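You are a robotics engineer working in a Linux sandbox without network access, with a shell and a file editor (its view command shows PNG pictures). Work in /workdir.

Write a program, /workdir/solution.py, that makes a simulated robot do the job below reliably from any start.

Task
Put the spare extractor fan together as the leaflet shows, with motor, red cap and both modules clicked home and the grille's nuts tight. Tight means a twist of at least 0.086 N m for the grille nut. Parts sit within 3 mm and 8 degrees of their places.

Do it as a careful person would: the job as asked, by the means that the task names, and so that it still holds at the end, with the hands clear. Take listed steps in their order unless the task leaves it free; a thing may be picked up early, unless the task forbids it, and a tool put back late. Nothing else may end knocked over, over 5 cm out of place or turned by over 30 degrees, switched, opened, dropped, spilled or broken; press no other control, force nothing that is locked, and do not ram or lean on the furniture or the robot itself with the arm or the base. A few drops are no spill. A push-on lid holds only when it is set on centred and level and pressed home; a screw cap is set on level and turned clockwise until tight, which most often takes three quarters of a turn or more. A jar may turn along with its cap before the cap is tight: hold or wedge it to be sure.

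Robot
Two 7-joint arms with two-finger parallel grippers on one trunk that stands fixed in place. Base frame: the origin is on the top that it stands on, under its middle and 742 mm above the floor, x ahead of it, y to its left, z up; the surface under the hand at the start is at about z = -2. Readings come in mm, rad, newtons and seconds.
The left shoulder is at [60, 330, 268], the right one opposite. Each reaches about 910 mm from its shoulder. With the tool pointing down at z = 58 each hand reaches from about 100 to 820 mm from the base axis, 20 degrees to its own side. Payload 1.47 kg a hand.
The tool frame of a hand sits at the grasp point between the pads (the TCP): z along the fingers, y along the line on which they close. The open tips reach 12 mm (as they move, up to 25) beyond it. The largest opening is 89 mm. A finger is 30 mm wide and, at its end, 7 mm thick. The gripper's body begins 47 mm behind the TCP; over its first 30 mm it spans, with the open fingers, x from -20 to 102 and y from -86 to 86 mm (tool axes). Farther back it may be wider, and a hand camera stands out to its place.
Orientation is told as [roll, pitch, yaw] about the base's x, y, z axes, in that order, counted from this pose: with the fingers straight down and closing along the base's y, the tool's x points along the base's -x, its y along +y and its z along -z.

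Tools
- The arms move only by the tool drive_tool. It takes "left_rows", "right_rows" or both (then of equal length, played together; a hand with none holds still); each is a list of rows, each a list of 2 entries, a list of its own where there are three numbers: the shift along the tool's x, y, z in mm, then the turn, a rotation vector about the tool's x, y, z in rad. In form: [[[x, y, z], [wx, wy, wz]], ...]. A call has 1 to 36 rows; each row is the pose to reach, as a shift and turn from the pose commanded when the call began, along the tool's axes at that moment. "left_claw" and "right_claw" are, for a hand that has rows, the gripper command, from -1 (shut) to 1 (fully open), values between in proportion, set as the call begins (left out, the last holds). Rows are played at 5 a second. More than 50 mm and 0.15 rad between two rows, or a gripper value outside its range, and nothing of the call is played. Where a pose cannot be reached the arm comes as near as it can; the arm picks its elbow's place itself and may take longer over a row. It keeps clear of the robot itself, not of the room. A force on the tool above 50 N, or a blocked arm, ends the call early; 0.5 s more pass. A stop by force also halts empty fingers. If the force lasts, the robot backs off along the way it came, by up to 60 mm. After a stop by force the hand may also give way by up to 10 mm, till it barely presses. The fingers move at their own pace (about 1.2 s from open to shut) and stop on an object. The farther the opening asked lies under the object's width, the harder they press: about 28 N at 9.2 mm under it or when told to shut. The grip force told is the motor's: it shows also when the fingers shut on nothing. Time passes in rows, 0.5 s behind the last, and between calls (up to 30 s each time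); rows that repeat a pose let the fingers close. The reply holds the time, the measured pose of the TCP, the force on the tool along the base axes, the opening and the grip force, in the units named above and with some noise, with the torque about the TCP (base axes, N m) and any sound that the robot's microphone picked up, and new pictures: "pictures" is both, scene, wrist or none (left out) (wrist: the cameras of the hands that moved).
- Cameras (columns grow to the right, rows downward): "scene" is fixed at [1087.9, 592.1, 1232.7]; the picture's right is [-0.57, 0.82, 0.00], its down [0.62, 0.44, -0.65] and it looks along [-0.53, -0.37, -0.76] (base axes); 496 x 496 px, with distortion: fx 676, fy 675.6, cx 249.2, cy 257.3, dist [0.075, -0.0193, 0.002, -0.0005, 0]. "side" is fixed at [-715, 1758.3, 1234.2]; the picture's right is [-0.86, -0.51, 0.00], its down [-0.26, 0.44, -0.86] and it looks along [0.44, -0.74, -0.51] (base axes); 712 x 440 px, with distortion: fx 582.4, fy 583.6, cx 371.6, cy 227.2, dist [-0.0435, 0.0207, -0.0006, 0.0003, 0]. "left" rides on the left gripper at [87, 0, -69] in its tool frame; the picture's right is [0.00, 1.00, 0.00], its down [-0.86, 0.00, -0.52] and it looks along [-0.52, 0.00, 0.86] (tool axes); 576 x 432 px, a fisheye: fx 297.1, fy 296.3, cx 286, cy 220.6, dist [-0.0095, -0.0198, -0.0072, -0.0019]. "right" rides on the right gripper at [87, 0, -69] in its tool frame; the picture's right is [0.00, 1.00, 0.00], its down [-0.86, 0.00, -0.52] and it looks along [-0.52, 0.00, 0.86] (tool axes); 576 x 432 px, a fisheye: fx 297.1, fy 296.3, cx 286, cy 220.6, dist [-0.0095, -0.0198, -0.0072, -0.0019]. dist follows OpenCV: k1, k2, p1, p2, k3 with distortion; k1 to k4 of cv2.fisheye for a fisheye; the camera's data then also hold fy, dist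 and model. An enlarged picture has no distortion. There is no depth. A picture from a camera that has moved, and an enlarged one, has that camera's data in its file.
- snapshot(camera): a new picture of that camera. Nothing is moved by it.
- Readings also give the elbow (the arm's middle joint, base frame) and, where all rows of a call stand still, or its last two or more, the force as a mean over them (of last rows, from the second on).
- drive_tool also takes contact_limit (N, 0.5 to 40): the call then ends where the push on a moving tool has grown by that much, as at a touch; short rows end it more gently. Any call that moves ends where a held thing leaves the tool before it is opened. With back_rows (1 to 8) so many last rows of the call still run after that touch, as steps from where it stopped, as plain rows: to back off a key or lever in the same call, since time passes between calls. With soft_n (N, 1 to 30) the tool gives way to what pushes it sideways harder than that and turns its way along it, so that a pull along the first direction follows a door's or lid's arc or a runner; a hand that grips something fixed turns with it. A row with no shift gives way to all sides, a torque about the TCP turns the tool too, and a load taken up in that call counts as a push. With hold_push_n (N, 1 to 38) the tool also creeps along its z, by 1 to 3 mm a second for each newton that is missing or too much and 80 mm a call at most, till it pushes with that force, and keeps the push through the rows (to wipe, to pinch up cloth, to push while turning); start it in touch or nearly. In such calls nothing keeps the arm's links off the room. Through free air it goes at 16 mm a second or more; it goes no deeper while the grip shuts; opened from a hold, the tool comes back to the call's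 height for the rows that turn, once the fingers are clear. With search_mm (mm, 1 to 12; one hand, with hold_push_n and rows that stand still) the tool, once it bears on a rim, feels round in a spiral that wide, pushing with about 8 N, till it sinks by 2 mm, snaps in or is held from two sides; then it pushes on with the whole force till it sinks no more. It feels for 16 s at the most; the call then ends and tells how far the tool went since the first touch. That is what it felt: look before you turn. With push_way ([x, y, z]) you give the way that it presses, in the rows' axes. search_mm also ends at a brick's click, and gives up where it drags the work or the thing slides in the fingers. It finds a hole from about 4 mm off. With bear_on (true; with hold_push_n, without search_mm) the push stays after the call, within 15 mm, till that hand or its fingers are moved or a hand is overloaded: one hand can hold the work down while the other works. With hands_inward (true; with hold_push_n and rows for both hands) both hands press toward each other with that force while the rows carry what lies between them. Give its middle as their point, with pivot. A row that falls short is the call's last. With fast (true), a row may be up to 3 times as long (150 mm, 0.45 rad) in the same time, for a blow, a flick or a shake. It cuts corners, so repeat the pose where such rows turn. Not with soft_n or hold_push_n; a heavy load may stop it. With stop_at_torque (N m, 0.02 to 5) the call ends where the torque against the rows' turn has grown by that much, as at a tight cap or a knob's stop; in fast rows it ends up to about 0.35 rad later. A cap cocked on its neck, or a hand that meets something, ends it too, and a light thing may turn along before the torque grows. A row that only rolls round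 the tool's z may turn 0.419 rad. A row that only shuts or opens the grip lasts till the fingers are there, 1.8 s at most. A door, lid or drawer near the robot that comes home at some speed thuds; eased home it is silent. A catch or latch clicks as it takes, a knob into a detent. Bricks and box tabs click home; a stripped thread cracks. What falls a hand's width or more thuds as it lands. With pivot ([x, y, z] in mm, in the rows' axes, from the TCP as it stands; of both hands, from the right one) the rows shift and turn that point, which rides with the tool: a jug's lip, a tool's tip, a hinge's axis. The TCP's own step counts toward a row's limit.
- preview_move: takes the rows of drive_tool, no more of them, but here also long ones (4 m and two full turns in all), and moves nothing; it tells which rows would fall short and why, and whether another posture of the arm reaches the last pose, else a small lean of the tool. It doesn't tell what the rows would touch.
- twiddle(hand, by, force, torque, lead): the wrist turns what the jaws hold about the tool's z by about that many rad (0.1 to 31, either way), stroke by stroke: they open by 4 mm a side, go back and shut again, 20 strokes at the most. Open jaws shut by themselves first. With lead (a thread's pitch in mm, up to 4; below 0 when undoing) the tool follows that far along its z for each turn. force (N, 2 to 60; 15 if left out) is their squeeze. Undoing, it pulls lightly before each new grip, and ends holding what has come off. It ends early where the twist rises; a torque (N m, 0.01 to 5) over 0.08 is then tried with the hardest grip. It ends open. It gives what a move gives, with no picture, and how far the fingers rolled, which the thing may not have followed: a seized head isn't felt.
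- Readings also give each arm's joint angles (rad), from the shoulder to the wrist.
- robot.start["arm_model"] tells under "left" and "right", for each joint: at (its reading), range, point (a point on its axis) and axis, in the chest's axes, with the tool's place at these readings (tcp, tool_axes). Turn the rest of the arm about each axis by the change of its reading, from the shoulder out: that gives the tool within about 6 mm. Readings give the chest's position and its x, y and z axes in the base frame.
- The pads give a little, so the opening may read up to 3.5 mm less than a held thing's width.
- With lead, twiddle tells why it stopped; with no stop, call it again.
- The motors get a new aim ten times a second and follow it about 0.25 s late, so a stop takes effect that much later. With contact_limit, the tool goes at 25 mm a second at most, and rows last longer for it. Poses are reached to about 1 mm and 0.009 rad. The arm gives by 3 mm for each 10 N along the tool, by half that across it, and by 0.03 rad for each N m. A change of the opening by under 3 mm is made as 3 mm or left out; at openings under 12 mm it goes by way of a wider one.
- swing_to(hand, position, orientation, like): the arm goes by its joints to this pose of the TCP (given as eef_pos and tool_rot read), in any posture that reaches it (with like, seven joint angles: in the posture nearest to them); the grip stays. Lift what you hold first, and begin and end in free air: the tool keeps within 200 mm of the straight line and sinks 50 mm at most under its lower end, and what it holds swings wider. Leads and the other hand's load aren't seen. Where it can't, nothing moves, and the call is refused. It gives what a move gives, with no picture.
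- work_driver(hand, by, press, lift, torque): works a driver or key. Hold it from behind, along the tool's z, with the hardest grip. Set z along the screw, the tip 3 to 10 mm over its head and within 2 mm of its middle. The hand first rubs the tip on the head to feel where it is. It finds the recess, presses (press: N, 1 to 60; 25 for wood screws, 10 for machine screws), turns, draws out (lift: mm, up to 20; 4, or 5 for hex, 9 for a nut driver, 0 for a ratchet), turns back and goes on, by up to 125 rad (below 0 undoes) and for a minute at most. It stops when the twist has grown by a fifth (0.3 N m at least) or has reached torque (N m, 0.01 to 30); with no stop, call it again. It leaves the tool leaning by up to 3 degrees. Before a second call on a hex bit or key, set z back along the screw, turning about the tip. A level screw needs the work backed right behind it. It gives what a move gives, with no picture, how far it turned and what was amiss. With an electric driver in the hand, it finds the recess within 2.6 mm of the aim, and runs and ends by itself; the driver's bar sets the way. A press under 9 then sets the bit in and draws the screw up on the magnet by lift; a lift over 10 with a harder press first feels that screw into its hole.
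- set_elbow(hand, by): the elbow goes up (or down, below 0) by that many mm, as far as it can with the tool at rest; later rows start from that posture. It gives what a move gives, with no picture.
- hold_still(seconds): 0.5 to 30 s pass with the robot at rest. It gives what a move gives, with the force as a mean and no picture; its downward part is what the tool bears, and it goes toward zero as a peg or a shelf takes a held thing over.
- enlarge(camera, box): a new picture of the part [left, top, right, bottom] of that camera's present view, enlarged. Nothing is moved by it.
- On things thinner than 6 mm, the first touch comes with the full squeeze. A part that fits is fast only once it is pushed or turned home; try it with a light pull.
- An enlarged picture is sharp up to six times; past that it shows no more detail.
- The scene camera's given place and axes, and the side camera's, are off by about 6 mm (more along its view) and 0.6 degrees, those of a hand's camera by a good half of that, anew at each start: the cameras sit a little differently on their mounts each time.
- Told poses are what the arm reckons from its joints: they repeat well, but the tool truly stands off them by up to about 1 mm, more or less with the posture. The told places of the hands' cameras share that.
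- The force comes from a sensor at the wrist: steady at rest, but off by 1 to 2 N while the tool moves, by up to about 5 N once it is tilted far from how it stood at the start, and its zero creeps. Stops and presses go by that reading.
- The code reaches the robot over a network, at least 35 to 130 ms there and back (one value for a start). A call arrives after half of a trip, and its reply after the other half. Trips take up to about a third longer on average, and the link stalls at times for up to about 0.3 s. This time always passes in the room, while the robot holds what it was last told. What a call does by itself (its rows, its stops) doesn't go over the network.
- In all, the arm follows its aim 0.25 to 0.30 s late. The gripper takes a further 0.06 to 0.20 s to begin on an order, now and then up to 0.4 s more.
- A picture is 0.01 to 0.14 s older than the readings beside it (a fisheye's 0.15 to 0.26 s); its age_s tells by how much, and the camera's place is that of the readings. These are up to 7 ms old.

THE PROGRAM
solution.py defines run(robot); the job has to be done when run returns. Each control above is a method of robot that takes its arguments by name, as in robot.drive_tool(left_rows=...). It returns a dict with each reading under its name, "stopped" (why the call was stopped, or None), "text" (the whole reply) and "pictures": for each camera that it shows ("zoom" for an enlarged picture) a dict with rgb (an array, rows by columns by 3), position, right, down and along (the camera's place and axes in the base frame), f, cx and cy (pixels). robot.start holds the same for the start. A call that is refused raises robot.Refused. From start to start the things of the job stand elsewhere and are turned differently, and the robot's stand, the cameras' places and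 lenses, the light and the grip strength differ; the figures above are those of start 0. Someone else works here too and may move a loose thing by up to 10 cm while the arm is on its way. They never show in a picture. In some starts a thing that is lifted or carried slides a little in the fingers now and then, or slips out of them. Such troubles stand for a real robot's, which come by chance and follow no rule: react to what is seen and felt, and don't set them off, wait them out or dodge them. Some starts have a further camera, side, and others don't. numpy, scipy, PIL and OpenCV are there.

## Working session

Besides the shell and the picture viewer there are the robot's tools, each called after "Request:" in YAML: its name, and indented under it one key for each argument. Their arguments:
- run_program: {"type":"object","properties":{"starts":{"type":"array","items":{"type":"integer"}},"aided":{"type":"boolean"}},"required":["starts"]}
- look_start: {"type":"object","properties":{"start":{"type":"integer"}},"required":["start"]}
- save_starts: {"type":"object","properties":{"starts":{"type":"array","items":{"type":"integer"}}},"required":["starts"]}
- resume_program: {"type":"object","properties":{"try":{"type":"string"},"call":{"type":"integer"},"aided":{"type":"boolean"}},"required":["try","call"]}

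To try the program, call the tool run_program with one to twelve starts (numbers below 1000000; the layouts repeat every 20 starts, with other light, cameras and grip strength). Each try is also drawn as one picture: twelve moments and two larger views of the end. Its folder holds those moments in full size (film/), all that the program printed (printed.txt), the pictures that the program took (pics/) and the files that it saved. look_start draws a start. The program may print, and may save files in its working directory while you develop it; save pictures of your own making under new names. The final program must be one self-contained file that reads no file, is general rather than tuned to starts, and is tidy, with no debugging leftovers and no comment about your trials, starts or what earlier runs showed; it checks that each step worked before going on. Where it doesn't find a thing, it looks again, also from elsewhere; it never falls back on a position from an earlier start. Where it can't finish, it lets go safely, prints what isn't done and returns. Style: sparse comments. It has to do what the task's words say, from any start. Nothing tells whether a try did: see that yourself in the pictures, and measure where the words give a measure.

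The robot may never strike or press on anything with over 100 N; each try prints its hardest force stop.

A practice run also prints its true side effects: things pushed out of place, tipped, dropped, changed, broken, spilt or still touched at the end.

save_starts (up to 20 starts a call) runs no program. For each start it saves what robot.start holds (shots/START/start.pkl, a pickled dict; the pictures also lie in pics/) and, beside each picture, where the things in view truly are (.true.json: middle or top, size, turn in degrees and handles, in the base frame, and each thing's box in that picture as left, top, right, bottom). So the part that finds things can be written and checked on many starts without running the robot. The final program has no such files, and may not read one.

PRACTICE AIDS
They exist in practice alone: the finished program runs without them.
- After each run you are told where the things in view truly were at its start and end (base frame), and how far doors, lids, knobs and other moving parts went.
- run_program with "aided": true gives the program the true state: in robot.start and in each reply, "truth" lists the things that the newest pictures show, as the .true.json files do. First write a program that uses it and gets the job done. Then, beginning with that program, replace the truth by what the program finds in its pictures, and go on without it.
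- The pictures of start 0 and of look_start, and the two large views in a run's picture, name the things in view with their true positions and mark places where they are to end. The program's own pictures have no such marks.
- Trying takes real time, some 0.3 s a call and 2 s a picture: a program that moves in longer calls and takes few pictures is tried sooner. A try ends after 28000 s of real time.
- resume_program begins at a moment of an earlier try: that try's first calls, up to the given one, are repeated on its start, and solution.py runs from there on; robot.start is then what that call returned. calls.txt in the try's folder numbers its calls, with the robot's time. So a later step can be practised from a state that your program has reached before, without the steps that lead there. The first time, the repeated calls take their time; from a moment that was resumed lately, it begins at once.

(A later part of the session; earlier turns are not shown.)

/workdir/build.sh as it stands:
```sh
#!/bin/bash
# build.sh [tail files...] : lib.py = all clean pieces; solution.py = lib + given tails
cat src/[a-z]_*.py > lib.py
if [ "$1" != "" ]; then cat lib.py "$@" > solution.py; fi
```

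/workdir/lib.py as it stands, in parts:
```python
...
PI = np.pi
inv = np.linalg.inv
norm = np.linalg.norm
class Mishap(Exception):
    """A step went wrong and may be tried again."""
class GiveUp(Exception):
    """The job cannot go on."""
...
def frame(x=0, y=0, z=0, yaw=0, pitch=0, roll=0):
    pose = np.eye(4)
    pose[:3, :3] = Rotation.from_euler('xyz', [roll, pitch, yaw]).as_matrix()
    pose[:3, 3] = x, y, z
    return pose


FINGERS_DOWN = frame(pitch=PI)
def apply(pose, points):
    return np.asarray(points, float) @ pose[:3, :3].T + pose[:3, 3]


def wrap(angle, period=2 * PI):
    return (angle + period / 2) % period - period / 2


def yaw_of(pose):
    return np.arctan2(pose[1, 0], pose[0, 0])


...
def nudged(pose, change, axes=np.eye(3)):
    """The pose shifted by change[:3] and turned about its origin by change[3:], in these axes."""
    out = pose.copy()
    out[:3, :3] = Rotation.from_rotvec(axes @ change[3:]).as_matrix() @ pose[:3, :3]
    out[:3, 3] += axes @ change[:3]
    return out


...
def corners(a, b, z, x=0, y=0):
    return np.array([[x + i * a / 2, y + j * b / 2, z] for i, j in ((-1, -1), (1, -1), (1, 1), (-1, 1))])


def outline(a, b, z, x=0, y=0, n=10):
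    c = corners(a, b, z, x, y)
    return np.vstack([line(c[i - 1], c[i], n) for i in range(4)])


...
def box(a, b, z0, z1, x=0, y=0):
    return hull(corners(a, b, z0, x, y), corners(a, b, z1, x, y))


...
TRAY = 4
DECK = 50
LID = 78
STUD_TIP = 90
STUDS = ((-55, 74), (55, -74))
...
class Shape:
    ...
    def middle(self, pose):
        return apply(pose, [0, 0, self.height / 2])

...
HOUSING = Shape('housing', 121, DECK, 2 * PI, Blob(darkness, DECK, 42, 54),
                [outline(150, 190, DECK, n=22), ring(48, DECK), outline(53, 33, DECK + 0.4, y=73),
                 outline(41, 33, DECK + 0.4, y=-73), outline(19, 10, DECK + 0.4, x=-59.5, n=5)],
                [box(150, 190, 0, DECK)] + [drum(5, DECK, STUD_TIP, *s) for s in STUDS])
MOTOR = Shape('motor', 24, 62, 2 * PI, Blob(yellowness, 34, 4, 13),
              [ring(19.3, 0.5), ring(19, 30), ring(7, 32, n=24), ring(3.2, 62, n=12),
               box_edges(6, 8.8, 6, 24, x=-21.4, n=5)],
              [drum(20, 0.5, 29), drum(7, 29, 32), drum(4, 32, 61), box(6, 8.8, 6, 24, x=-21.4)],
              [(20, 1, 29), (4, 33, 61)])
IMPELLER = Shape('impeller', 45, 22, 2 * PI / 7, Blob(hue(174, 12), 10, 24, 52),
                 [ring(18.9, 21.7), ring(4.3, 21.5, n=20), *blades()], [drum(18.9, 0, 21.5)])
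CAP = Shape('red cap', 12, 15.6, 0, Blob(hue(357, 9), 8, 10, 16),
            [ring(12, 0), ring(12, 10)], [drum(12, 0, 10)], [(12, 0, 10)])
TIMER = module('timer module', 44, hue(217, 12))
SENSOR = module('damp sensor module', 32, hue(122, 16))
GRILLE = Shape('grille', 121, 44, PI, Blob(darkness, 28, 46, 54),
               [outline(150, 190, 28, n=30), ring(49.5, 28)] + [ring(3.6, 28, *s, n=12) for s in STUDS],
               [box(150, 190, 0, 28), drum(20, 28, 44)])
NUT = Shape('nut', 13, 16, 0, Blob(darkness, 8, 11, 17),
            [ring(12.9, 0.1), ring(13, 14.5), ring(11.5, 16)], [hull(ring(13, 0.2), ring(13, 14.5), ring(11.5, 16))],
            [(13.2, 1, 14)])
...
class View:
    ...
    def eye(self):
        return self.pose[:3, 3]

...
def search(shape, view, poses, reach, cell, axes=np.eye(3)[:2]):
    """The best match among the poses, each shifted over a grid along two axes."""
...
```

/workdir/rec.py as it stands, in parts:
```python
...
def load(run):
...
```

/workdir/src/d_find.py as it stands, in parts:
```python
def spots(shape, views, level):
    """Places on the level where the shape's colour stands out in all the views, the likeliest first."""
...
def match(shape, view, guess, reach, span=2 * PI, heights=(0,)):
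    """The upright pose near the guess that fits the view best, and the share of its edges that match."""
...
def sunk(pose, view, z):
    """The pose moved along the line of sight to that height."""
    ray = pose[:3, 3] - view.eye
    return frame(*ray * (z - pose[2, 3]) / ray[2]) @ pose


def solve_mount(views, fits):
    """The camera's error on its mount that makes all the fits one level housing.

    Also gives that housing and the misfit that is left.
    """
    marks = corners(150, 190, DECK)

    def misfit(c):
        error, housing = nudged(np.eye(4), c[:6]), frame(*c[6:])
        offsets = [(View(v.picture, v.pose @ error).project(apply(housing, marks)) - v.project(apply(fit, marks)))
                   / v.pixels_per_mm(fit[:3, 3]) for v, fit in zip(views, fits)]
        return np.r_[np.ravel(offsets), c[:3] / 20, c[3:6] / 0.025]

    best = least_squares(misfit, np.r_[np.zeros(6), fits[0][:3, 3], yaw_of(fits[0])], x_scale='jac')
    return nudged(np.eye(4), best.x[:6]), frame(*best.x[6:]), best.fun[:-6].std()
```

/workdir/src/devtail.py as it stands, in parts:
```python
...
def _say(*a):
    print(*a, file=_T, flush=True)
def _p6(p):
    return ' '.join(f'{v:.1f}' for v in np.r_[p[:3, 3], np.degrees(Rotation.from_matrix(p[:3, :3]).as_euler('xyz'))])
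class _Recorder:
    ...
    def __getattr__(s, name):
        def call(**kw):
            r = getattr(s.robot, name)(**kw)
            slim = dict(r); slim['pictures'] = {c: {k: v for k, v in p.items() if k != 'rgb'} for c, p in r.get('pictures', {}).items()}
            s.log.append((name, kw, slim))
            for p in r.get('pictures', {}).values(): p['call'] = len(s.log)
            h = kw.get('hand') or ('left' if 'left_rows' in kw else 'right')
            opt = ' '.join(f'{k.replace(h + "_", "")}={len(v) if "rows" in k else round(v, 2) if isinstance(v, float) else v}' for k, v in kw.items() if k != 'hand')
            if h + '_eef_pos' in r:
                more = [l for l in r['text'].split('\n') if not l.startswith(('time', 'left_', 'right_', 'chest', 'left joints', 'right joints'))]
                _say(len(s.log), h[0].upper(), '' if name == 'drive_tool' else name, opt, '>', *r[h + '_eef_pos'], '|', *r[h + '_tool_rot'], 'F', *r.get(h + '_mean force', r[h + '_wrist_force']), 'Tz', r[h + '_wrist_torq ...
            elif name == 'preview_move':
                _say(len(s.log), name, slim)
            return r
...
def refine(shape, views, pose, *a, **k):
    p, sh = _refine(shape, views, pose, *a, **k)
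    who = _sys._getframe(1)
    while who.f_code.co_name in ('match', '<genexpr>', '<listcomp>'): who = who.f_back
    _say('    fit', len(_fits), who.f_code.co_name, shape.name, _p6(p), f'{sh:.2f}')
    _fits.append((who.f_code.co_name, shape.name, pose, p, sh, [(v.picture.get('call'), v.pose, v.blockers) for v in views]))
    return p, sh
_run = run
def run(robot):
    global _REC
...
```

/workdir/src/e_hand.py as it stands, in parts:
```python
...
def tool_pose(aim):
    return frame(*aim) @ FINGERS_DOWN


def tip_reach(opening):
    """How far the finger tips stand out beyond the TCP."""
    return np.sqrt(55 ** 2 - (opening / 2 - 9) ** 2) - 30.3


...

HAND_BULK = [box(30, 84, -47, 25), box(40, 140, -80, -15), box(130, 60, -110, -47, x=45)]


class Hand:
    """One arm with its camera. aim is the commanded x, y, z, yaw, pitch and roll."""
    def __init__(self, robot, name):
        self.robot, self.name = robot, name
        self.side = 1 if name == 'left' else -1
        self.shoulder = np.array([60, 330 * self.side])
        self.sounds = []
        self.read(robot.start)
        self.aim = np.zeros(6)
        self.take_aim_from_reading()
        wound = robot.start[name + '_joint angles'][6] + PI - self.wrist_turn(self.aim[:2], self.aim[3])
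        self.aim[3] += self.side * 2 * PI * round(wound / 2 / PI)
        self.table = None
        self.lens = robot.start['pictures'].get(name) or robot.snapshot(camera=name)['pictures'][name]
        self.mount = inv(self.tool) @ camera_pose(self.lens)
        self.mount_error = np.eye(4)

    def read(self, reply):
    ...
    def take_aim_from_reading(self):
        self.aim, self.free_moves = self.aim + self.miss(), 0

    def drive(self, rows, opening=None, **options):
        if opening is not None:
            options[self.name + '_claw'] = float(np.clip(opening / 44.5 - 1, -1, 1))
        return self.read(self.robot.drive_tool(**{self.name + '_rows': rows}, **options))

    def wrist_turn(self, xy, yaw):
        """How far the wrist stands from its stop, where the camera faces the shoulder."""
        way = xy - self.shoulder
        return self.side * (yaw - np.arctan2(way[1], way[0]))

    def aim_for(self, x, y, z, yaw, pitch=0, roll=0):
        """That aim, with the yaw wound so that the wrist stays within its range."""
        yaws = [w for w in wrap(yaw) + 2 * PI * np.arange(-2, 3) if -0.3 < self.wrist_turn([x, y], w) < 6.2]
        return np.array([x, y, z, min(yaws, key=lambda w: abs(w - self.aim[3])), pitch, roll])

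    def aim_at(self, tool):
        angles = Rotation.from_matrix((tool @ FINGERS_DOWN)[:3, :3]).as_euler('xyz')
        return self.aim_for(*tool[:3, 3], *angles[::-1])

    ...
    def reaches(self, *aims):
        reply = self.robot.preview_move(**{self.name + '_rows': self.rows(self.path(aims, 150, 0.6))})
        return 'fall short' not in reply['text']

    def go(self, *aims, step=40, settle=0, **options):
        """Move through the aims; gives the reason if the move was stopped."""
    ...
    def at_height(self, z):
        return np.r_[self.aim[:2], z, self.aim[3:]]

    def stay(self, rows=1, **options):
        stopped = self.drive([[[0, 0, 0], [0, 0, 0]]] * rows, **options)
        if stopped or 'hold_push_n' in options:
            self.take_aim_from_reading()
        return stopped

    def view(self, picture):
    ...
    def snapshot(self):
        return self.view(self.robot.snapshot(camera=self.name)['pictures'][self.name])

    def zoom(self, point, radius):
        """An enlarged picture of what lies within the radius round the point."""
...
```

```bash
cd /workdir && cp -r src src_bak1 && python3 - <<'EOF'
import re
p='src/d_find.py'; s=open(p).read()
s=s.replace('''def solve_mount(views, fits):
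    """The camera's error on its mount that makes all the fits one level housing.
''','''def solve_mount(views, fits, height):
    """The camera's error on its mount that makes all the fits one level housing at that height.
''')
s=s.replace('''    def misfit(c):
        error, housing = nudged(np.eye(4), c[:6]), frame(*c[6:])
''','''    def poses(c):
        return nudged(np.eye(4), c[:6]), frame(c[6], c[7], height, c[8])

    def misfit(c):
        error, housing = poses(c)
''')
s=s.replace('''    best = least_squares(misfit, np.r_[np.zeros(6), fits[0][:3, 3], yaw_of(fits[0])], x_scale='jac')
    return nudged(np.eye(4), best.x[:6]), frame(*best.x[6:]), best.fun[:-6].std()
''','''    best = least_squares(misfit, np.r_[np.zeros(6), fits[0][:2, 3], yaw_of(fits[0])], x_scale='jac')
    return *poses(best.x), best.fun[:-6].std()
''')
open(p,'w').write(s)

p='src/e_hand.py'; s=open(p).read()
s=s.replace('''box(130, 60, -110, -47, x=45)]
''','''box(130, 60, -110, -47, x=45)]
LIGHT = 4
STRAY_PER_NEWTON = 0.29
''')
s=s.replace('''        self.table = None
''','''        self.push = 0
        self.table = self.load = None
''')
s=s.replace('''    def stay(self, rows=1, **options):
        stopped = self.drive([[[0, 0, 0], [0, 0, 0]]] * rows, **options)
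        if stopped or 'hold_push_n' in options:
            self.take_aim_from_reading()
        return stopped
''','''    def set_opening(self, opening):
        if self.drive([[[0, 0, 0], [0, 0, 0]]] * 2, opening):
            self.take_aim_from_reading()

    def roll(self, angle, **options):
        """A quick turn about the tool's own axis."""
        turns = np.linspace(0, angle, int(abs(angle) / 0.38) + 2)[1:]
        stopped = self.drive([[[0, 0, 0], [0, 0, float(turn)]] for turn in turns], **options)
        self.aim[3] -= angle
        if stopped:
            self.take_aim_from_reading()
        return stopped

    def press(self, force, rows=6, turn=0, **options):
        """Push straight down, then turn clockwise. Pushing bends the arm outward; the rows make up for that."""
        inward = np.r_[self.shoulder - self.at[:2], 0] @ self.tool[:3, :3]
        shift = STRAY_PER_NEWTON * (max(force, LIGHT) - max(self.push, LIGHT)) * inward / norm(inward)
        down = -self.tool[2, :3]
        moves = [[(shift * min(1, (k + 1) / 3)).tolist(), [0, 0, 0]] for k in range(rows)]
        moves += [[shift.tolist(), (down * a).tolist()] for a in np.arange(0.1, turn + 0.05, 0.1)]
        stopped = self.drive(moves, hold_push_n=force, push_way=down.tolist(), **options)
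        self.push = force
        self.take_aim_from_reading()
        return stopped

    def ease_off(self):
        if self.push:
            self.press(1)
            self.push = 0
''')
open(p,'w').write(s)
EOF
cat > src/f_job.py <<'EOF'
# ---------------------------------------------------------------- the job

HIGH = 300
CARRY = 104
TIPS = 24.5
STROKE = 2.5
FREE_THREAD = 32
TIGHT = 0.12


@dataclass(eq=False)
class Step:
    """A part and its seat in the housing.

    entry: how far over its seat it meets the rim; rest: how far over it a light push may leave it;
    tips: the height of the finger tips on it; grips: its width for each turn of the hand against it;
    thumb: for a part that clicks, the opening of the fingers that press it and the height at which they bear.
    """
    name: str
    shape: Shape
    seat: np.ndarray
    entry: float
    rest: float
    tips: float
    grips: dict
    thumb: tuple = None


@dataclass
class Load:
    """A part in the fingers: its pose in the tool frame, its width and the place that it came from."""
    shape: Shape
    pose: np.ndarray
    width: float
    origin: np.ndarray


def all_round(width):
    return {k * PI / 6: width for k in range(12)}


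def across(length):
    return {0: 24, PI: 24, PI / 2: length, -PI / 2: length}


BESIDE_PLUG = {a + b: 40 for a in (0, PI) for b in (0, -0.4, 0.4)}
INNER_STEPS = [Step('motor', MOTOR, frame(z=4), 14, 10, 18, BESIDE_PLUG, (20, 30)),
               Step('impeller', IMPELLER, frame(z=36), 30, 2, 13, all_round(37.3)),
               Step('red cap', CAP, frame(z=58.5), 7.5, 5.5, 2.5, all_round(24), (0, 15.6)),
               Step('damp sensor module', SENSOR, frame(0, -73, 36), 14, 10, 20, across(32), (14, 33)),
               Step('timer module', TIMER, frame(0, 73, 36), 14, 10, 20, across(44), (14, 33))]
OUTER_STEPS = [Step('grille', GRILLE, frame(z=DECK), 15, 2, 31, {0.64: 40, 0.64 + PI: 40}),
               Step('first nut', NUT, frame(*STUDS[0], LID), 12, 8.5, 3, all_round(26)),
               Step('second nut', NUT, frame(*STUDS[1], LID), 12, 8.5, 3, all_round(26))]
STEPS = INNER_STEPS + OUTER_STEPS


class Job:
    def __init__(self, robot):
        self.robot = robot
        self.left, self.right = Hand(robot, 'left'), Hand(robot, 'right')
        self.housing = None
        self.done = []

    def other(self, hand):
        return self.left if hand is self.right else self.right

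    def assembly(self):
        """The solids of the housing and of the parts in it, with their poses."""
        if self.housing is None:
            return []
        return [(HOUSING.solids, self.housing)] + [(s.shape.solids, self.housing @ s.seat) for s in self.done]

    def top(self):
        """What shows of the fan from above, and its pose on the housing."""
        covered = any(step.shape is GRILLE for step in self.done)
        return (GRILLE, frame(z=DECK)) if covered else (HOUSING, frame())

    # -- moving

    def move(self, hand, *aims, **options):
        stopped = hand.go(*aims, **options)
        self.check_load(hand)
        if stopped:
            raise Mishap(f'the {hand.name} hand was stopped: {stopped}')

    def check_load(self, hand):
        if hand.load and hand.opening < hand.load.width - 5:
            name, hand.load = hand.load.shape.name, None
            raise Mishap(f'the {name} slipped out of the fingers')

    def travel(self, hand, aim, **options):
        """Up, across and down."""
        height = max(aim[2], min(hand.aim[2], HIGH))
        self.move(hand, hand.at_height(height), np.r_[aim[:2], height, aim[3:]], aim, settle=2, **options)

    def park(self, hand):
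        aim = hand.aim_for(320, 440 * hand.side, HIGH, 0.8 * hand.side)
        if norm(aim - hand.aim) > 5:
            self.travel(hand, aim)

    def let_go(self, hand):
        hand.ease_off()
        hand.load = None
        hand.set_opening(hand.opening + 12)

    def strain(self, hand, aim):
        """How awkward a pose is: near the robot, the housing, the leaflet's side or the wrist's stops."""
        camera = apply(frame(*aim), [-100, 0, 0])[:2]
        posts = norm(camera - [[60, 330], [60, -330], [-20, 0]], axis=1)
        turn = hand.wrist_turn(aim[:2], aim[3])
        strain = np.sum((170 - posts).clip(0) / 15) + max(0, camera[0] - self.housing[0, 3] - 70) / 25
        strain += 6 * max(0, 0.3 - turn, turn - 5.7)
        wrist = apply(frame(*aim), [0, 0, 247])
        strain += max(0, 135 - np.hypot(norm(wrist[:2] - hand.shoulder) - 76, wrist[2] - 268)) / 3
        marks = np.vstack([outline(150, 190, DECK)[:, :3], corners(150, 190, DECK), np.c_[STUDS, [STUD_TIP] * 2]])
        marks = apply(inv(tool_pose(aim)) @ self.housing, marks)
        room = min((marks @ p[:, :3].T + p[:, 3]).max(1).min() for p in HAND_BULK)
        return strain + max(0, 6 - room) / 3

    # -- looking

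    def with_blockers(self, hand, view, shape):
        """The view, with all that is known to stand in the way of seeing the shape."""
        if hand.load:
            view.blockers.append((hand.load.shape.solids, hand.tool @ hand.load.pose))
        view.blockers += [b for b in self.assembly() if b[0] is not shape.solids]
        return view

    def survey(self, hand, shape, levels, first_y):
        """Places where the shape may be, seen from one viewpoint after the other."""
        for x, y in ((335, first_y), (335, 230 - first_y), (400, 400), (300, first_y - 60), (335, -130)):
            views = []
            for aside in (-70, 70):
                side = hand.side * (y + aside)
                yaw = np.arctan2(side - hand.shoulder[1], x - 60) + 0.3 * hand.side if y > 200 else 0
                self.travel(hand, hand.aim_for(x, side, HIGH, yaw, 0.18), opening=None if hand.load else 89)
                views.append(hand.snapshot())
                if shape is not self.top()[0]:
                    self.with_blockers(hand, views[-1], shape)
            for level in levels:
                yield from spots(shape, views, level)

    def find_housing(self, hand):
        shape, base = self.top()
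        table, heights = (-5, (-14, 0, 14)) if hand.table is None else (hand.table, (0,))
        for spot in self.survey(hand, shape, [table + base[2, 3]], 60):
            pose, share = match(shape, hand.zoom(shape.middle(spot), 150), spot, 15, heights=heights)
            if share > 0.66:
                self.set_housing(pose @ inv(base))
                return
        raise GiveUp('the housing was not found')

    def set_housing(self, pose):
        yaw = yaw_of(pose)
        if self.top()[0] is GRILLE:
            yaw = yaw_of(self.housing) + wrap(yaw - yaw_of(self.housing), PI)
        self.housing = frame(*pose[:3, 3], yaw)

    def feel_table(self, hand):
        """The table's height, from a touch on a free corner of the housing."""
        x, y, z = apply(self.housing, [53, 68, DECK + TIPS + 25])
        self.travel(hand, hand.aim_for(x, y, z, yaw_of(self.housing) - PI / 2), opening=16)
        hand.go(hand.at_height(z - 50), step=3, contact_limit=3)
        hand.press(LIGHT)
        table = hand.at[2] - tip_reach(hand.opening) - DECK
        hand.ease_off()
        self.move(hand, hand.at_height(170), settle=2)
        return table

    def calibrate(self, hand):
        """Learn the table's height, and from views of the housing how the camera sits on its mount."""
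        for _ in range(4):
            if self.housing is None:
                self.find_housing(hand)
            views, fits = [], []
            for yaw, z, aside in ((0.1, 220, 0), (1.3, 170, 50), (2.6, 170, -50)):
                x, y, _ = apply(frame(*self.housing[:2, 3], 0, yaw * hand.side), [15, aside * hand.side, 0])
                self.travel(hand, hand.aim_for(x, y, z, yaw * hand.side), opening=89)
                views.append(self.with_blockers(hand, hand.zoom(apply(self.housing, [0, 0, DECK]), 130), HOUSING))
                fits.append(match(HOUSING, views[-1], self.housing, 25, 0.2, range(-30, 31, 6)))
            fits, shares = zip(*fits)
            _, self.housing, misfit = solve_mount(views, fits, fits[1][2, 3])
            if misfit < 0.5 and min(shares) > 0.7:
                table = self.feel_table(hand)
                if abs(table - self.housing[2, 3]) < 20:
                    hand.table = table
                    hand.mount_error, self.housing, _ = solve_mount(views, fits, table)
                    return
            self.housing = None
        raise GiveUp(f'the {hand.name} camera could not be calibrated')

    def locate_housing(self, hand, view):
        """Measure the housing afresh; tells whether it is still about where it was."""
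        shape, base = self.top()
        self.with_blockers(hand, view, shape)
        guess = frame(*self.housing[:2, 3], hand.table, yaw_of(self.housing)) @ base
        for reach, span in ((8, 0.12), (30, 0.5)):
            pose, share = match(shape, view, guess, reach, span)
            if share > 0.72:
                self.set_housing(pose @ inv(base))
                return True
        return False

    def find_part(self, hand, shape):
        for spot in self.survey(hand, shape, [hand.table + TRAY], 230):
            pose, share = match(shape, hand.zoom(shape.middle(spot), shape.radius + 35), spot, 12)
            if share > 0.6:
                return pose
        raise GiveUp(f'the {shape.name} was not found')

    def look_in_hand(self, hand):
        """Measure afresh how the part sits in the fingers, where it may have slid or tipped."""
        shape, pose, axes = hand.load.shape, hand.tool @ hand.load.pose, hand.tool[:3, :3]
        size = max(shape.radius, shape.height / 2)
        view = hand.snapshot() if shape is GRILLE else hand.zoom(shape.middle(pose), size + 16)
        fit, share = refine(shape, [view], pose, [1, 0.3, 0.2, 0.005, 0.02, 0.03], 1, axes)
        if share < 0.85:
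            pads = hand.tool @ frame(z=TIPS - 6)
            tipped = [pads @ frame(pitch=a) @ inv(pads) @ pose for a in np.linspace(-0.3, 0.3, 21)]
            guess = search(shape, view, tipped, 10, 1, axes.T[::2])
            slid = refine(shape, [view], guess, [2, 0.3, 2, 0.005, 0.1, 0.03], 1, axes)
            if slid[1] > share + 0.08:
                fit, share = slid
        if share < 0.55:
            raise Mishap(f'the {shape.name} does not sit right in the fingers')
        hand.load.pose = inv(hand.tool) @ fit

    # -- taking

    def best_seating(self, hand, step, held, yaw):
        """The part's turn in its seat that suits the hand best, and its cost."""
        count = {0: 24, IMPELLER.period: 14, PI: 2}.get(step.shape.period, 1)
        ways = []
        for k in range(count):
            turn = frame(yaw=2 * PI * k / count)
            aim = hand.aim_at(self.housing @ step.seat @ turn @ inv(held))
            cost = self.strain(hand, aim) + 0.3 * abs(aim[3] - yaw) + 3 * (count == 2 and k)
            if step.shape is NUT:
                cost += 3 * max(0, hand.wrist_turn(aim[:2], aim[3]) - 1.2)
            ways.append((cost, turn))
        return min(ways, key=lambda way: way[0])

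    def grip_aim(self, hand, step, pose, turn, lean, height=0):
        tips = max(step.tips + 8 * abs(lean), 1.5 + 15 * abs(lean), height)
        at_tips = frame(*pose[:3, 3], yaw_of(pose) + turn) @ frame(z=tips, pitch=lean)
        return hand.aim_at(at_tips @ frame(z=TIPS) @ FINGERS_DOWN)

    def best_grip(self, hand, step, pose):
        """The hand's turn against the part, and the lean that it needs close to its shoulder."""
        def cost(grip):
            aim = self.grip_aim(hand, step, pose, *grip)
            return (self.strain(hand, aim) + self.best_seating(hand, step, inv(tool_pose(aim)) @ pose, aim[3])[0]
                    + 0.15 * abs(aim[3] - hand.aim[3]) + 2.5 * bool(grip[1]) + 6 * abs(grip[1]))

        grips = [(turn, lean) for turn in step.grips for lean in (0, 0.12, -0.12, -0.2, -0.28, -0.36)]
        for grip in sorted(grips, key=cost)[:12]:
            aim = self.grip_aim(hand, step, pose, *grip)
            if hand.reaches(np.r_[aim[:2], hand.aim[2], aim[3:]], aim):
                return grip
        raise GiveUp(f'the {step.name} is out of reach')

    def take(self, hand, step):
        shape = step.shape
        pose = self.find_part(hand, shape)
        if shape.period == PI:
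            pose = frame(*pose[:3, 3], wrap(yaw_of(pose), PI))
        turn, lean = self.best_grip(hand, step, pose)
        width = step.grips[turn]

        def over(height):
            return self.grip_aim(hand, step, pose, turn, lean, height)

        self.travel(hand, over(165), opening=89)
        views = [hand.zoom(shape.middle(pose), shape.radius + 22)]
        pose, share = match(shape, views[0], pose, 8, 0.3)
        if share > 0.6:
            self.move(hand, over(shape.height + 12), settle=2)
            views.append(hand.zoom(shape.middle(pose), shape.radius + 22))
            pose, share = max((refine(shape, views, sunk(pose, views[0], z), [2, 2, 1, 0.02, 0.02, 0.05])
                               for z in (hand.table, hand.table + TRAY)), key=lambda fit: fit[1])
        if share < 0.6:
            raise Mishap(f'the {shape.name} is not where it was')
        self.move(hand, over(shape.height + 5), opening=width + 20, settle=3)
        hand.go(over(step.tips), step=5, contact_limit=6)
        if hand.at[2] > over(step.tips)[2] + 2:
            raise Mishap(f'the fingers met something on their way to the {shape.name}')
        hand.set_opening(width - 12)
        if abs(hand.opening - width + 1) > 3:
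            raise Mishap(f'the fingers missed the {shape.name}')
        pose = frame(*pose[:3, 3], yaw_of(pose))
        hand.load = Load(shape, inv(hand.tool) @ pose, hand.opening, pose)
        hand.load.pose[1, 3] = 0
        self.look_in_hand(hand)

    # -- putting in place

    def height_over_seat(self, hand, step):
        return (hand.tool @ hand.load.pose)[2, 3] - (self.housing @ step.seat)[2, 3]

    def watch_housing(self, watcher):
        """Bring the free hand to where it sees the housing from the side, and measure it."""
        for _ in range(2):
            x, y = self.housing[:2, 3] + [10, 215 * watcher.side]
            self.travel(watcher, watcher.aim_for(x, y, 220, 0.1 * watcher.side, 0.3, -0.75 * watcher.side), opening=89)
            if self.locate_housing(watcher, watcher.zoom(apply(self.housing, [0, 0, LID]), 140)):
                return
            self.find_housing(watcher)
        raise Mishap('the housing cannot be seen from the side')

    def line_up(self, hand, step):
        """Measure the part against the housing. The grille hides it, so the other hand watches."""
        if step.shape is GRILLE:
            view = self.other(hand).zoom(apply(self.housing, [0, 0, LID]), 140)
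            view.blockers.append((HAND_BULK, hand.tool))
            pose, share = match(GRILLE, view, hand.tool @ hand.load.pose, 8, 0.1, (-3, 0, 3))
            if share > 0.6:
                hand.load.pose = inv(hand.tool) @ pose
        elif not self.locate_housing(hand, hand.snapshot()):
            self.find_housing(hand)
            return False
        return True

    def insert(self, hand, step):
        """Carry the part over its seat and lower it with a light push."""
        turn = self.best_seating(hand, step, hand.load.pose, hand.aim[3])[1]

        def over(height):
            return hand.aim_at(frame(z=height) @ self.housing @ step.seat @ turn @ inv(hand.load.pose))

        if step.shape is GRILLE:
            self.watch_housing(self.other(hand))
        for _ in range(3):
            self.travel(hand, over(CARRY - step.seat[2, 3]), step=25)
            self.look_in_hand(hand)
            if not self.line_up(hand, step):
                continue
            self.move(hand, over(CARRY - step.seat[2, 3] - 8), settle=2)
            hand.go(over(step.entry + 3), step=5, contact_limit=5)
            hand.sounds.clear()
            hand.press(LIGHT, 6 + int(step.entry / 3))
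            if self.height_over_seat(hand, step) > step.rest:
                hand.press(2 * LIGHT)
            if self.height_over_seat(hand, step) > step.rest:
                hand.press(2 * LIGHT, search_mm=3)
            self.check_load(hand)
            if -3 < self.height_over_seat(hand, step) < step.rest:
                return
            hand.ease_off()
        raise Mishap(f'the {step.name} did not go in')

    def click_home(self, hand, step):
        """Push the part while it is gripped; where that is not enough, with the finger tips from above."""
        def clicks(*forces):
            for force in forces:
                if not any('snap' in sound for sound in hand.sounds):
                    hand.press(force)
            return any('snap' in sound for sound in hand.sounds)

        clicked = clicks(10, 16)
        x, y = (hand.tool @ hand.load.pose)[:2, 3]
        self.let_go(hand)
        if clicked:
            return
        opening, height = step.thumb
        home = (self.housing @ step.seat)[2, 3] + height + tip_reach(opening)
        above = np.r_[x, y, home + step.rest + 8, hand.aim[3], 0, 0]
        self.travel(hand, above)
        hand.set_opening(opening)
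        hand.press(LIGHT, 10)
        clicked = clicks(16, 24, 31, 38)
        if not clicked and abs(hand.at[2] - home) > 1.5:
            raise Mishap(f'the {step.name} did not click home')
        hand.ease_off()

    def screw_tight(self, hand, step):
        """Start the thread, run the nut down and tighten it; the push keeps the fan from turning along."""
        hand.press(LIGHT, 3, 1.6, pivot=hand.load.pose[:3, 3].tolist())
        hand.ease_off()
        x, y = (hand.tool @ hand.load.pose)[:2, 3]
        self.let_go(hand)
        yaw = np.arctan2(y - hand.shoulder[1], x - hand.shoulder[0]) + 0.15 * hand.side
        start = hand.aim_for(x, y, hand.table + LID + 5.5 + TIPS, yaw)
        self.move(hand, hand.at_height(start[2] + 5), np.r_[x, y, start[2] + 5, hand.aim[3], 0, 0])
        total, stops = 1.6, 0
        while stops < 2:
            if total > 2.5 * FREE_THREAD:
                raise Mishap(f'the {step.name} does not get tight')
            hand.roll(hand.aim[3] - start[3])
            self.move(hand, start)
            hand.set_opening(14)
            if abs(hand.opening - 2 * NUT.radius) > 4:
                raise Mishap(f'the {step.name} is not on its stud')
            if STROKE < total < FREE_THREAD:
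                total = FREE_THREAD if hand.roll(STROKE, stop_at_torque=0.08) else total + STROKE
            else:
                stopped = hand.press(LIGHT if total < STROKE else 9, 4, STROKE, stop_at_torque=TIGHT)
                stops = stops + 1 if 'torque' in (stopped or '') else 0
                total += STROKE
            self.let_go(hand)

    def recover(self, hand):
        """Put back what the hand holds and lift it clear."""
        hand.ease_off()
        if hand.load:
            try:
                aim = hand.aim_at(hand.load.origin @ inv(hand.load.pose))
                self.travel(hand, aim + [0, 0, CARRY, 0, 0, 0], step=25)
                hand.go(aim - [0, 0, 5, 0, 0, 0], step=4, contact_limit=3)
            except Mishap as trouble:
                print(f'While putting a part back, {trouble}.')
        self.let_go(hand)
        hand.go(hand.at_height(max(hand.aim[2], 190)), settle=2)

    def fit(self, hand, step):
        for _ in range(5):
            try:
                self.park(self.other(hand))
                if hand.table is None:
                    self.calibrate(hand)
                self.take(hand, step)
                self.insert(hand, step)
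                if step.thumb:
                    self.click_home(hand, step)
                elif step.shape is NUT:
                    self.screw_tight(hand, step)
                else:
                    self.let_go(hand)
                self.done.append(step)
                hand.go(hand.at_height(190), settle=2)
                return
            except (Mishap, self.robot.Refused) as trouble:
                print(f'Trying the {step.name} again: {trouble}.')
                self.recover(hand)
        raise GiveUp(f'the {step.name} could not be fitted')

    def work(self):
        try:
            for step in STEPS:
                self.fit(self.left if step in INNER_STEPS else self.right, step)
            print('The fan is put together.')
        except GiveUp as reason:
            print(f'Stopped: {reason}. Not done:', ', '.join(s.name for s in STEPS if s not in self.done))
        for hand in (self.left, self.right):
            self.park(hand)


def run(robot):
    Job(robot).work()
EOF
python3 - <<'EOF'
p='/workdir/src/devtail.py'; s=open(p).read()
s=s.replace("for k, v in kw.items() if k != 'hand')","for k, v in kw.items() if k not in ('hand', 'push_way', 'pivot'))")
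s=s.replace("'w', r[h + '_width'], *more)","'w', r[h + '_width'], 'g', r[h + '_grasp_force'], 't', r['time'], *more)")
s=s.replace("_run = run\n",'''def _traced(name, show):
    f = getattr(Job, name)
    def g(self, *a, **k):
        if show is None: _say('==', name, *[x.name for x in a if hasattr(x, 'name')])
        r = f(self, *a, **k)
        if show: _say('  #', name, show(self, r, *a))
        return r
    setattr(Job, name, g)
for _n in ('take', 'insert', 'click_home', 'screw_tight', 'recover', 'find_housing'): _traced(_n, None)
_traced('height_over_seat', lambda j, r, h, s: f'{s.name} {r:.1f} rel ' + _p6(inv(j.housing @ s.seat) @ h.tool @ h.load.pose))
_traced('best_grip', lambda j, r, *a: np.round(r, 2))
_traced('calibrate', lambda j, r, h: f'{h.name} mount {_p6(h.mount_error)} housing {_p6(j.housing)}')
_traced('look_in_hand', lambda j, r, h: h.load.shape.name + ' ' + _p6(FINGERS_DOWN @ h.load.pose))
_print = print
def print(*a, **k):
    if 'file' not in k: _print('!!', *a, file=_T, flush=True)
    _print(*a, **k)
_run = run
''')
open(p,'w').write(s)
EOF
./build.sh src/devtail.py && python3 -c "import lib" && python3 --version
```

```text
Python 3.13.15
```

Request:
run_program:
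  starts: [0,2,4,16]

```text
start 0: the program ran to its end; ended at 746 s after 426 calls; force stops 0; side effects: none; picture: runs/017_start0/film.png
truly, at the start (base frame, mm): spare fan housing middle [346.0, 60.0, 43.0], turned -87.0 degrees; fan impeller middle [419.0, 393.0, 13.0], turned -83.0 degrees; fan grille middle [332.0, -208.0, 24.0], turned -81.0 degrees; fan motor middle [313.0, 262.0, 33.0], turned -83.0 degrees; impeller cap middle [306.0, 332.0, 9.0], turned -83.0 degrees; timer module middle [297.0, 401.0, 19.0], turned -83.0 degrees; damp sensor module middle [434.0, 278.0, 19.0], turned -83.0 degrees; grille nut middle [203.0, -177.0, 10.0], turned -81.0 degrees; grille nut middle [218.0, -276.0, 10.0], turned -81.0 degrees; fan leaflet middle [617.0, 66.0, 130.0], turned -95.0 degrees; fan parts tray middle [366.0, 335.0, 4.0], turned -83.0 degrees; fan cover tray middle [287.0, -215.0, 4.0], turned -81.0 degrees
truly, at the end (base frame, mm): spare fan housing middle [351.0, 62.0, 43.0], turned -87.0 degrees; fan impeller middle [351.0, 62.0, 45.0], turned -79.0 degrees; fan grille middle [352.0, 62.0, 70.0], turned -87.0 degrees; fan motor middle [348.0, 62.0, 33.0], turned -87.0 degrees; impeller cap middle [351.0, 62.0, 64.0], turned -75.0 degrees; timer module middle [347.0, 135.0, 51.0], turned -87.0 degrees; damp sensor module middle [354.0, -11.0, 51.0], turned -87.0 degrees; grille nut middle [409.0, -9.0, 84.0], turned -72.0 degrees; grille nut middle [292.0, 133.0, 84.0], turned -1.0 degrees; fan parts tray middle [366.0, 335.0, 4.0], turned -83.0 degrees; fan cover tray middle [287.0, -215.0, 4.0], turned -81.0 degrees
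truly, parts that move: teal welcome box left inner wall turns from 90 (shut) to 0 (open) degrees: -0 at the start, -0 to -0 on the way, -0 at the end
The fan is put together.
wall 1273 cpu 11

start 2: the program ran to its end; ended at 145 s after 82 calls; force stops 0; side effects: none; picture: runs/017_start2/film.png
truly, at the start (base frame, mm): spare fan housing middle [264.0, 93.0, 37.0], turned -84.0 degrees; fan impeller middle [312.0, 415.0, 7.0], turned -85.0 degrees; fan grille middle [351.0, -200.0, 18.0], turned -83.0 degrees; fan motor middle [201.0, 288.0, 27.0], turned -85.0 degrees; impeller cap middle [197.0, 358.0, 4.0], turned -85.0 degrees; timer module middle [190.0, 428.0, 13.0], turned -85.0 degrees; damp sensor module middle [323.0, 300.0, 13.0], turned -85.0 degrees; grille nut middle [223.0, -166.0, 4.0], turned -83.0 degrees; grille nut middle [235.0, -266.0, 4.0], turned -83.0 degrees; fan cover tray middle [306.0, -206.0, -2.0], turned -83.0 degrees; fan leaflet middle [534.0, 115.0, 125.0], turned -85.0 degrees; fan parts tray middle [257.0, 359.0, -2.0], turned -85.0 degrees
truly, at the end (base frame, mm): spare fan housing middle [260.0, 96.0, 37.0], turned -84.0 degrees; fan impeller middle [312.0, 415.0, 7.0], turned -85.0 degrees; fan grille middle [351.0, -200.0, 18.0], turned -83.0 degrees; fan motor middle [262.0, 95.0, 33.0], turned -76.0 degrees; impeller cap middle [196.0, 358.0, 4.0], turned -85.0 degrees; timer module middle [190.0, 428.0, 13.0], turned -85.0 degrees; damp sensor module middle [323.0, 300.0, 13.0], turned -85.0 degrees; grille nut middle [223.0, -166.0, 4.0], turned -83.0 degrees; grille nut middle [235.0, -266.0, 4.0], turned -83.0 degrees; fan parts tray middle [257.0, 359.0, -2.0], turned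 -85.0 degrees; fan cover tray middle [306.0, -206.0, -2.0], turned -83.0 degrees; fan leaflet middle [534.0, 115.0, 125.0], turned -85.0 degrees
Trying the motor again: the motor did not click home.
Stopped: the motor was not found. Not done: motor, impeller, red cap, damp sensor module, timer module, grille, first nut, second nut
wall 176 cpu 6

start 4: the program ran to its end; ended at 791 s after 443 calls; force stops 1, the hardest at 50 N; side effects: none; picture: runs/017_start4/film.png
truly, at the start (base frame, mm): spare fan housing middle [374.0, -77.0, 38.0], turned 83.0 degrees; fan impeller middle [420.0, 232.0, 8.0], turned -95.0 degrees; fan grille middle [357.0, -370.0, 19.0], turned -100.0 degrees; fan motor middle [288.0, 127.0, 28.0], turned -95.0 degrees; impeller cap middle [296.0, 197.0, 4.0], turned -95.0 degrees; timer module middle [303.0, 267.0, 14.0], turned -95.0 degrees; damp sensor module middle [410.0, 116.0, 14.0], turned -95.0 degrees; grille nut middle [245.0, -298.0, 5.0], turned -100.0 degrees; grille nut middle [227.0, -397.0, 5.0], turned -100.0 degrees; fan parts tray middle [356.0, 187.0, -1.0], turned -95.0 degrees; fan cover tray middle [312.0, -362.0, -1.0], turned -100.0 degrees; fan leaflet middle [611.0, -86.0, 125.0], turned -91.0 degrees
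truly, at the end (base frame, mm): spare fan housing middle [374.0, -73.0, 38.0], turned 85.0 degrees; fan impeller middle [374.0, -73.0, 40.0], turned -84.0 degrees; fan grille middle [374.0, -73.0, 65.0], turned 85.0 degrees; fan motor middle [376.0, -74.0, 28.0], turned 84.0 degrees; impeller cap middle [374.0, -73.0, 59.0], turned -101.0 degrees; timer module middle [367.0, -146.0, 46.0], turned 85.0 degrees; damp sensor module middle [380.0, -1.0, 46.0], turned 85.0 degrees; grille nut middle [421.0, -152.0, 79.0], turned -20.0 degrees; grille nut middle [326.0, 5.0, 79.0], turned -6.0 degrees; fan cover tray middle [312.0, -362.0, -1.0], turned -100.0 degrees; fan parts tray middle [356.0, 189.0, -1.0], turned -96.0 degrees
Trying the impeller again: the impeller is not where it was.
The fan is put together.
wall 1340 cpu 11

start 16: the program ran to its end; ended at 774 s after 425 calls; force stops 1, the hardest at 50 N; side effects: none; picture: runs/017_start16/film.png
truly, at the start (base frame, mm): spare fan housing middle [361.0, 138.0, 43.0], turned -75.0 degrees; fan impeller middle [381.0, 436.0, 13.0], turned -86.0 degrees; fan grille middle [382.0, -170.0, 24.0], turned -99.0 degrees; fan motor middle [266.0, 313.0, 33.0], turned -86.0 degrees; impeller cap middle [264.0, 383.0, 9.0], turned -86.0 degrees; timer module middle [260.0, 453.0, 19.0], turned -86.0 degrees; damp sensor module middle [388.0, 321.0, 19.0], turned -86.0 degrees; grille nut middle [268.0, -101.0, 10.0], turned -99.0 degrees; grille nut middle [252.0, -200.0, 10.0], turned -99.0 degrees; fan leaflet middle [601.0, 71.0, 130.0], turned -86.0 degrees; fan cover tray middle [337.0, -163.0, 4.0], turned -99.0 degrees; fan parts tray middle [324.0, 382.0, 4.0], turned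 -86.0 degrees
truly, at the end (base frame, mm): spare fan housing middle [369.0, 145.0, 43.0], turned -80.0 degrees; fan impeller middle [369.0, 145.0, 45.0], turned -93.0 degrees; fan grille middle [369.0, 145.0, 70.0], turned -80.0 degrees; fan motor middle [367.0, 144.0, 33.0], turned -82.0 degrees; impeller cap middle [369.0, 145.0, 64.0], turned -91.0 degrees; timer module middle [357.0, 217.0, 51.0], turned -80.0 degrees; damp sensor module middle [381.0, 73.0, 51.0], turned -81.0 degrees; grille nut middle [436.0, 81.0, 84.0], turned -110.0 degrees; grille nut middle [303.0, 208.0, 84.0], turned -80.0 degrees; fan parts tray middle [324.0, 382.0, 4.0], turned -86.0 degrees; fan cover tray middle [337.0, -163.0, 4.0], turned -99.0 degrees
truly, parts that move: teal welcome box left inner wall turns from 90 (shut) to 0 (open) degrees: -0 at the start, -0 to -0 on the way, -0 at the end
The fan is put together.
wall 1272 cpu 10
```

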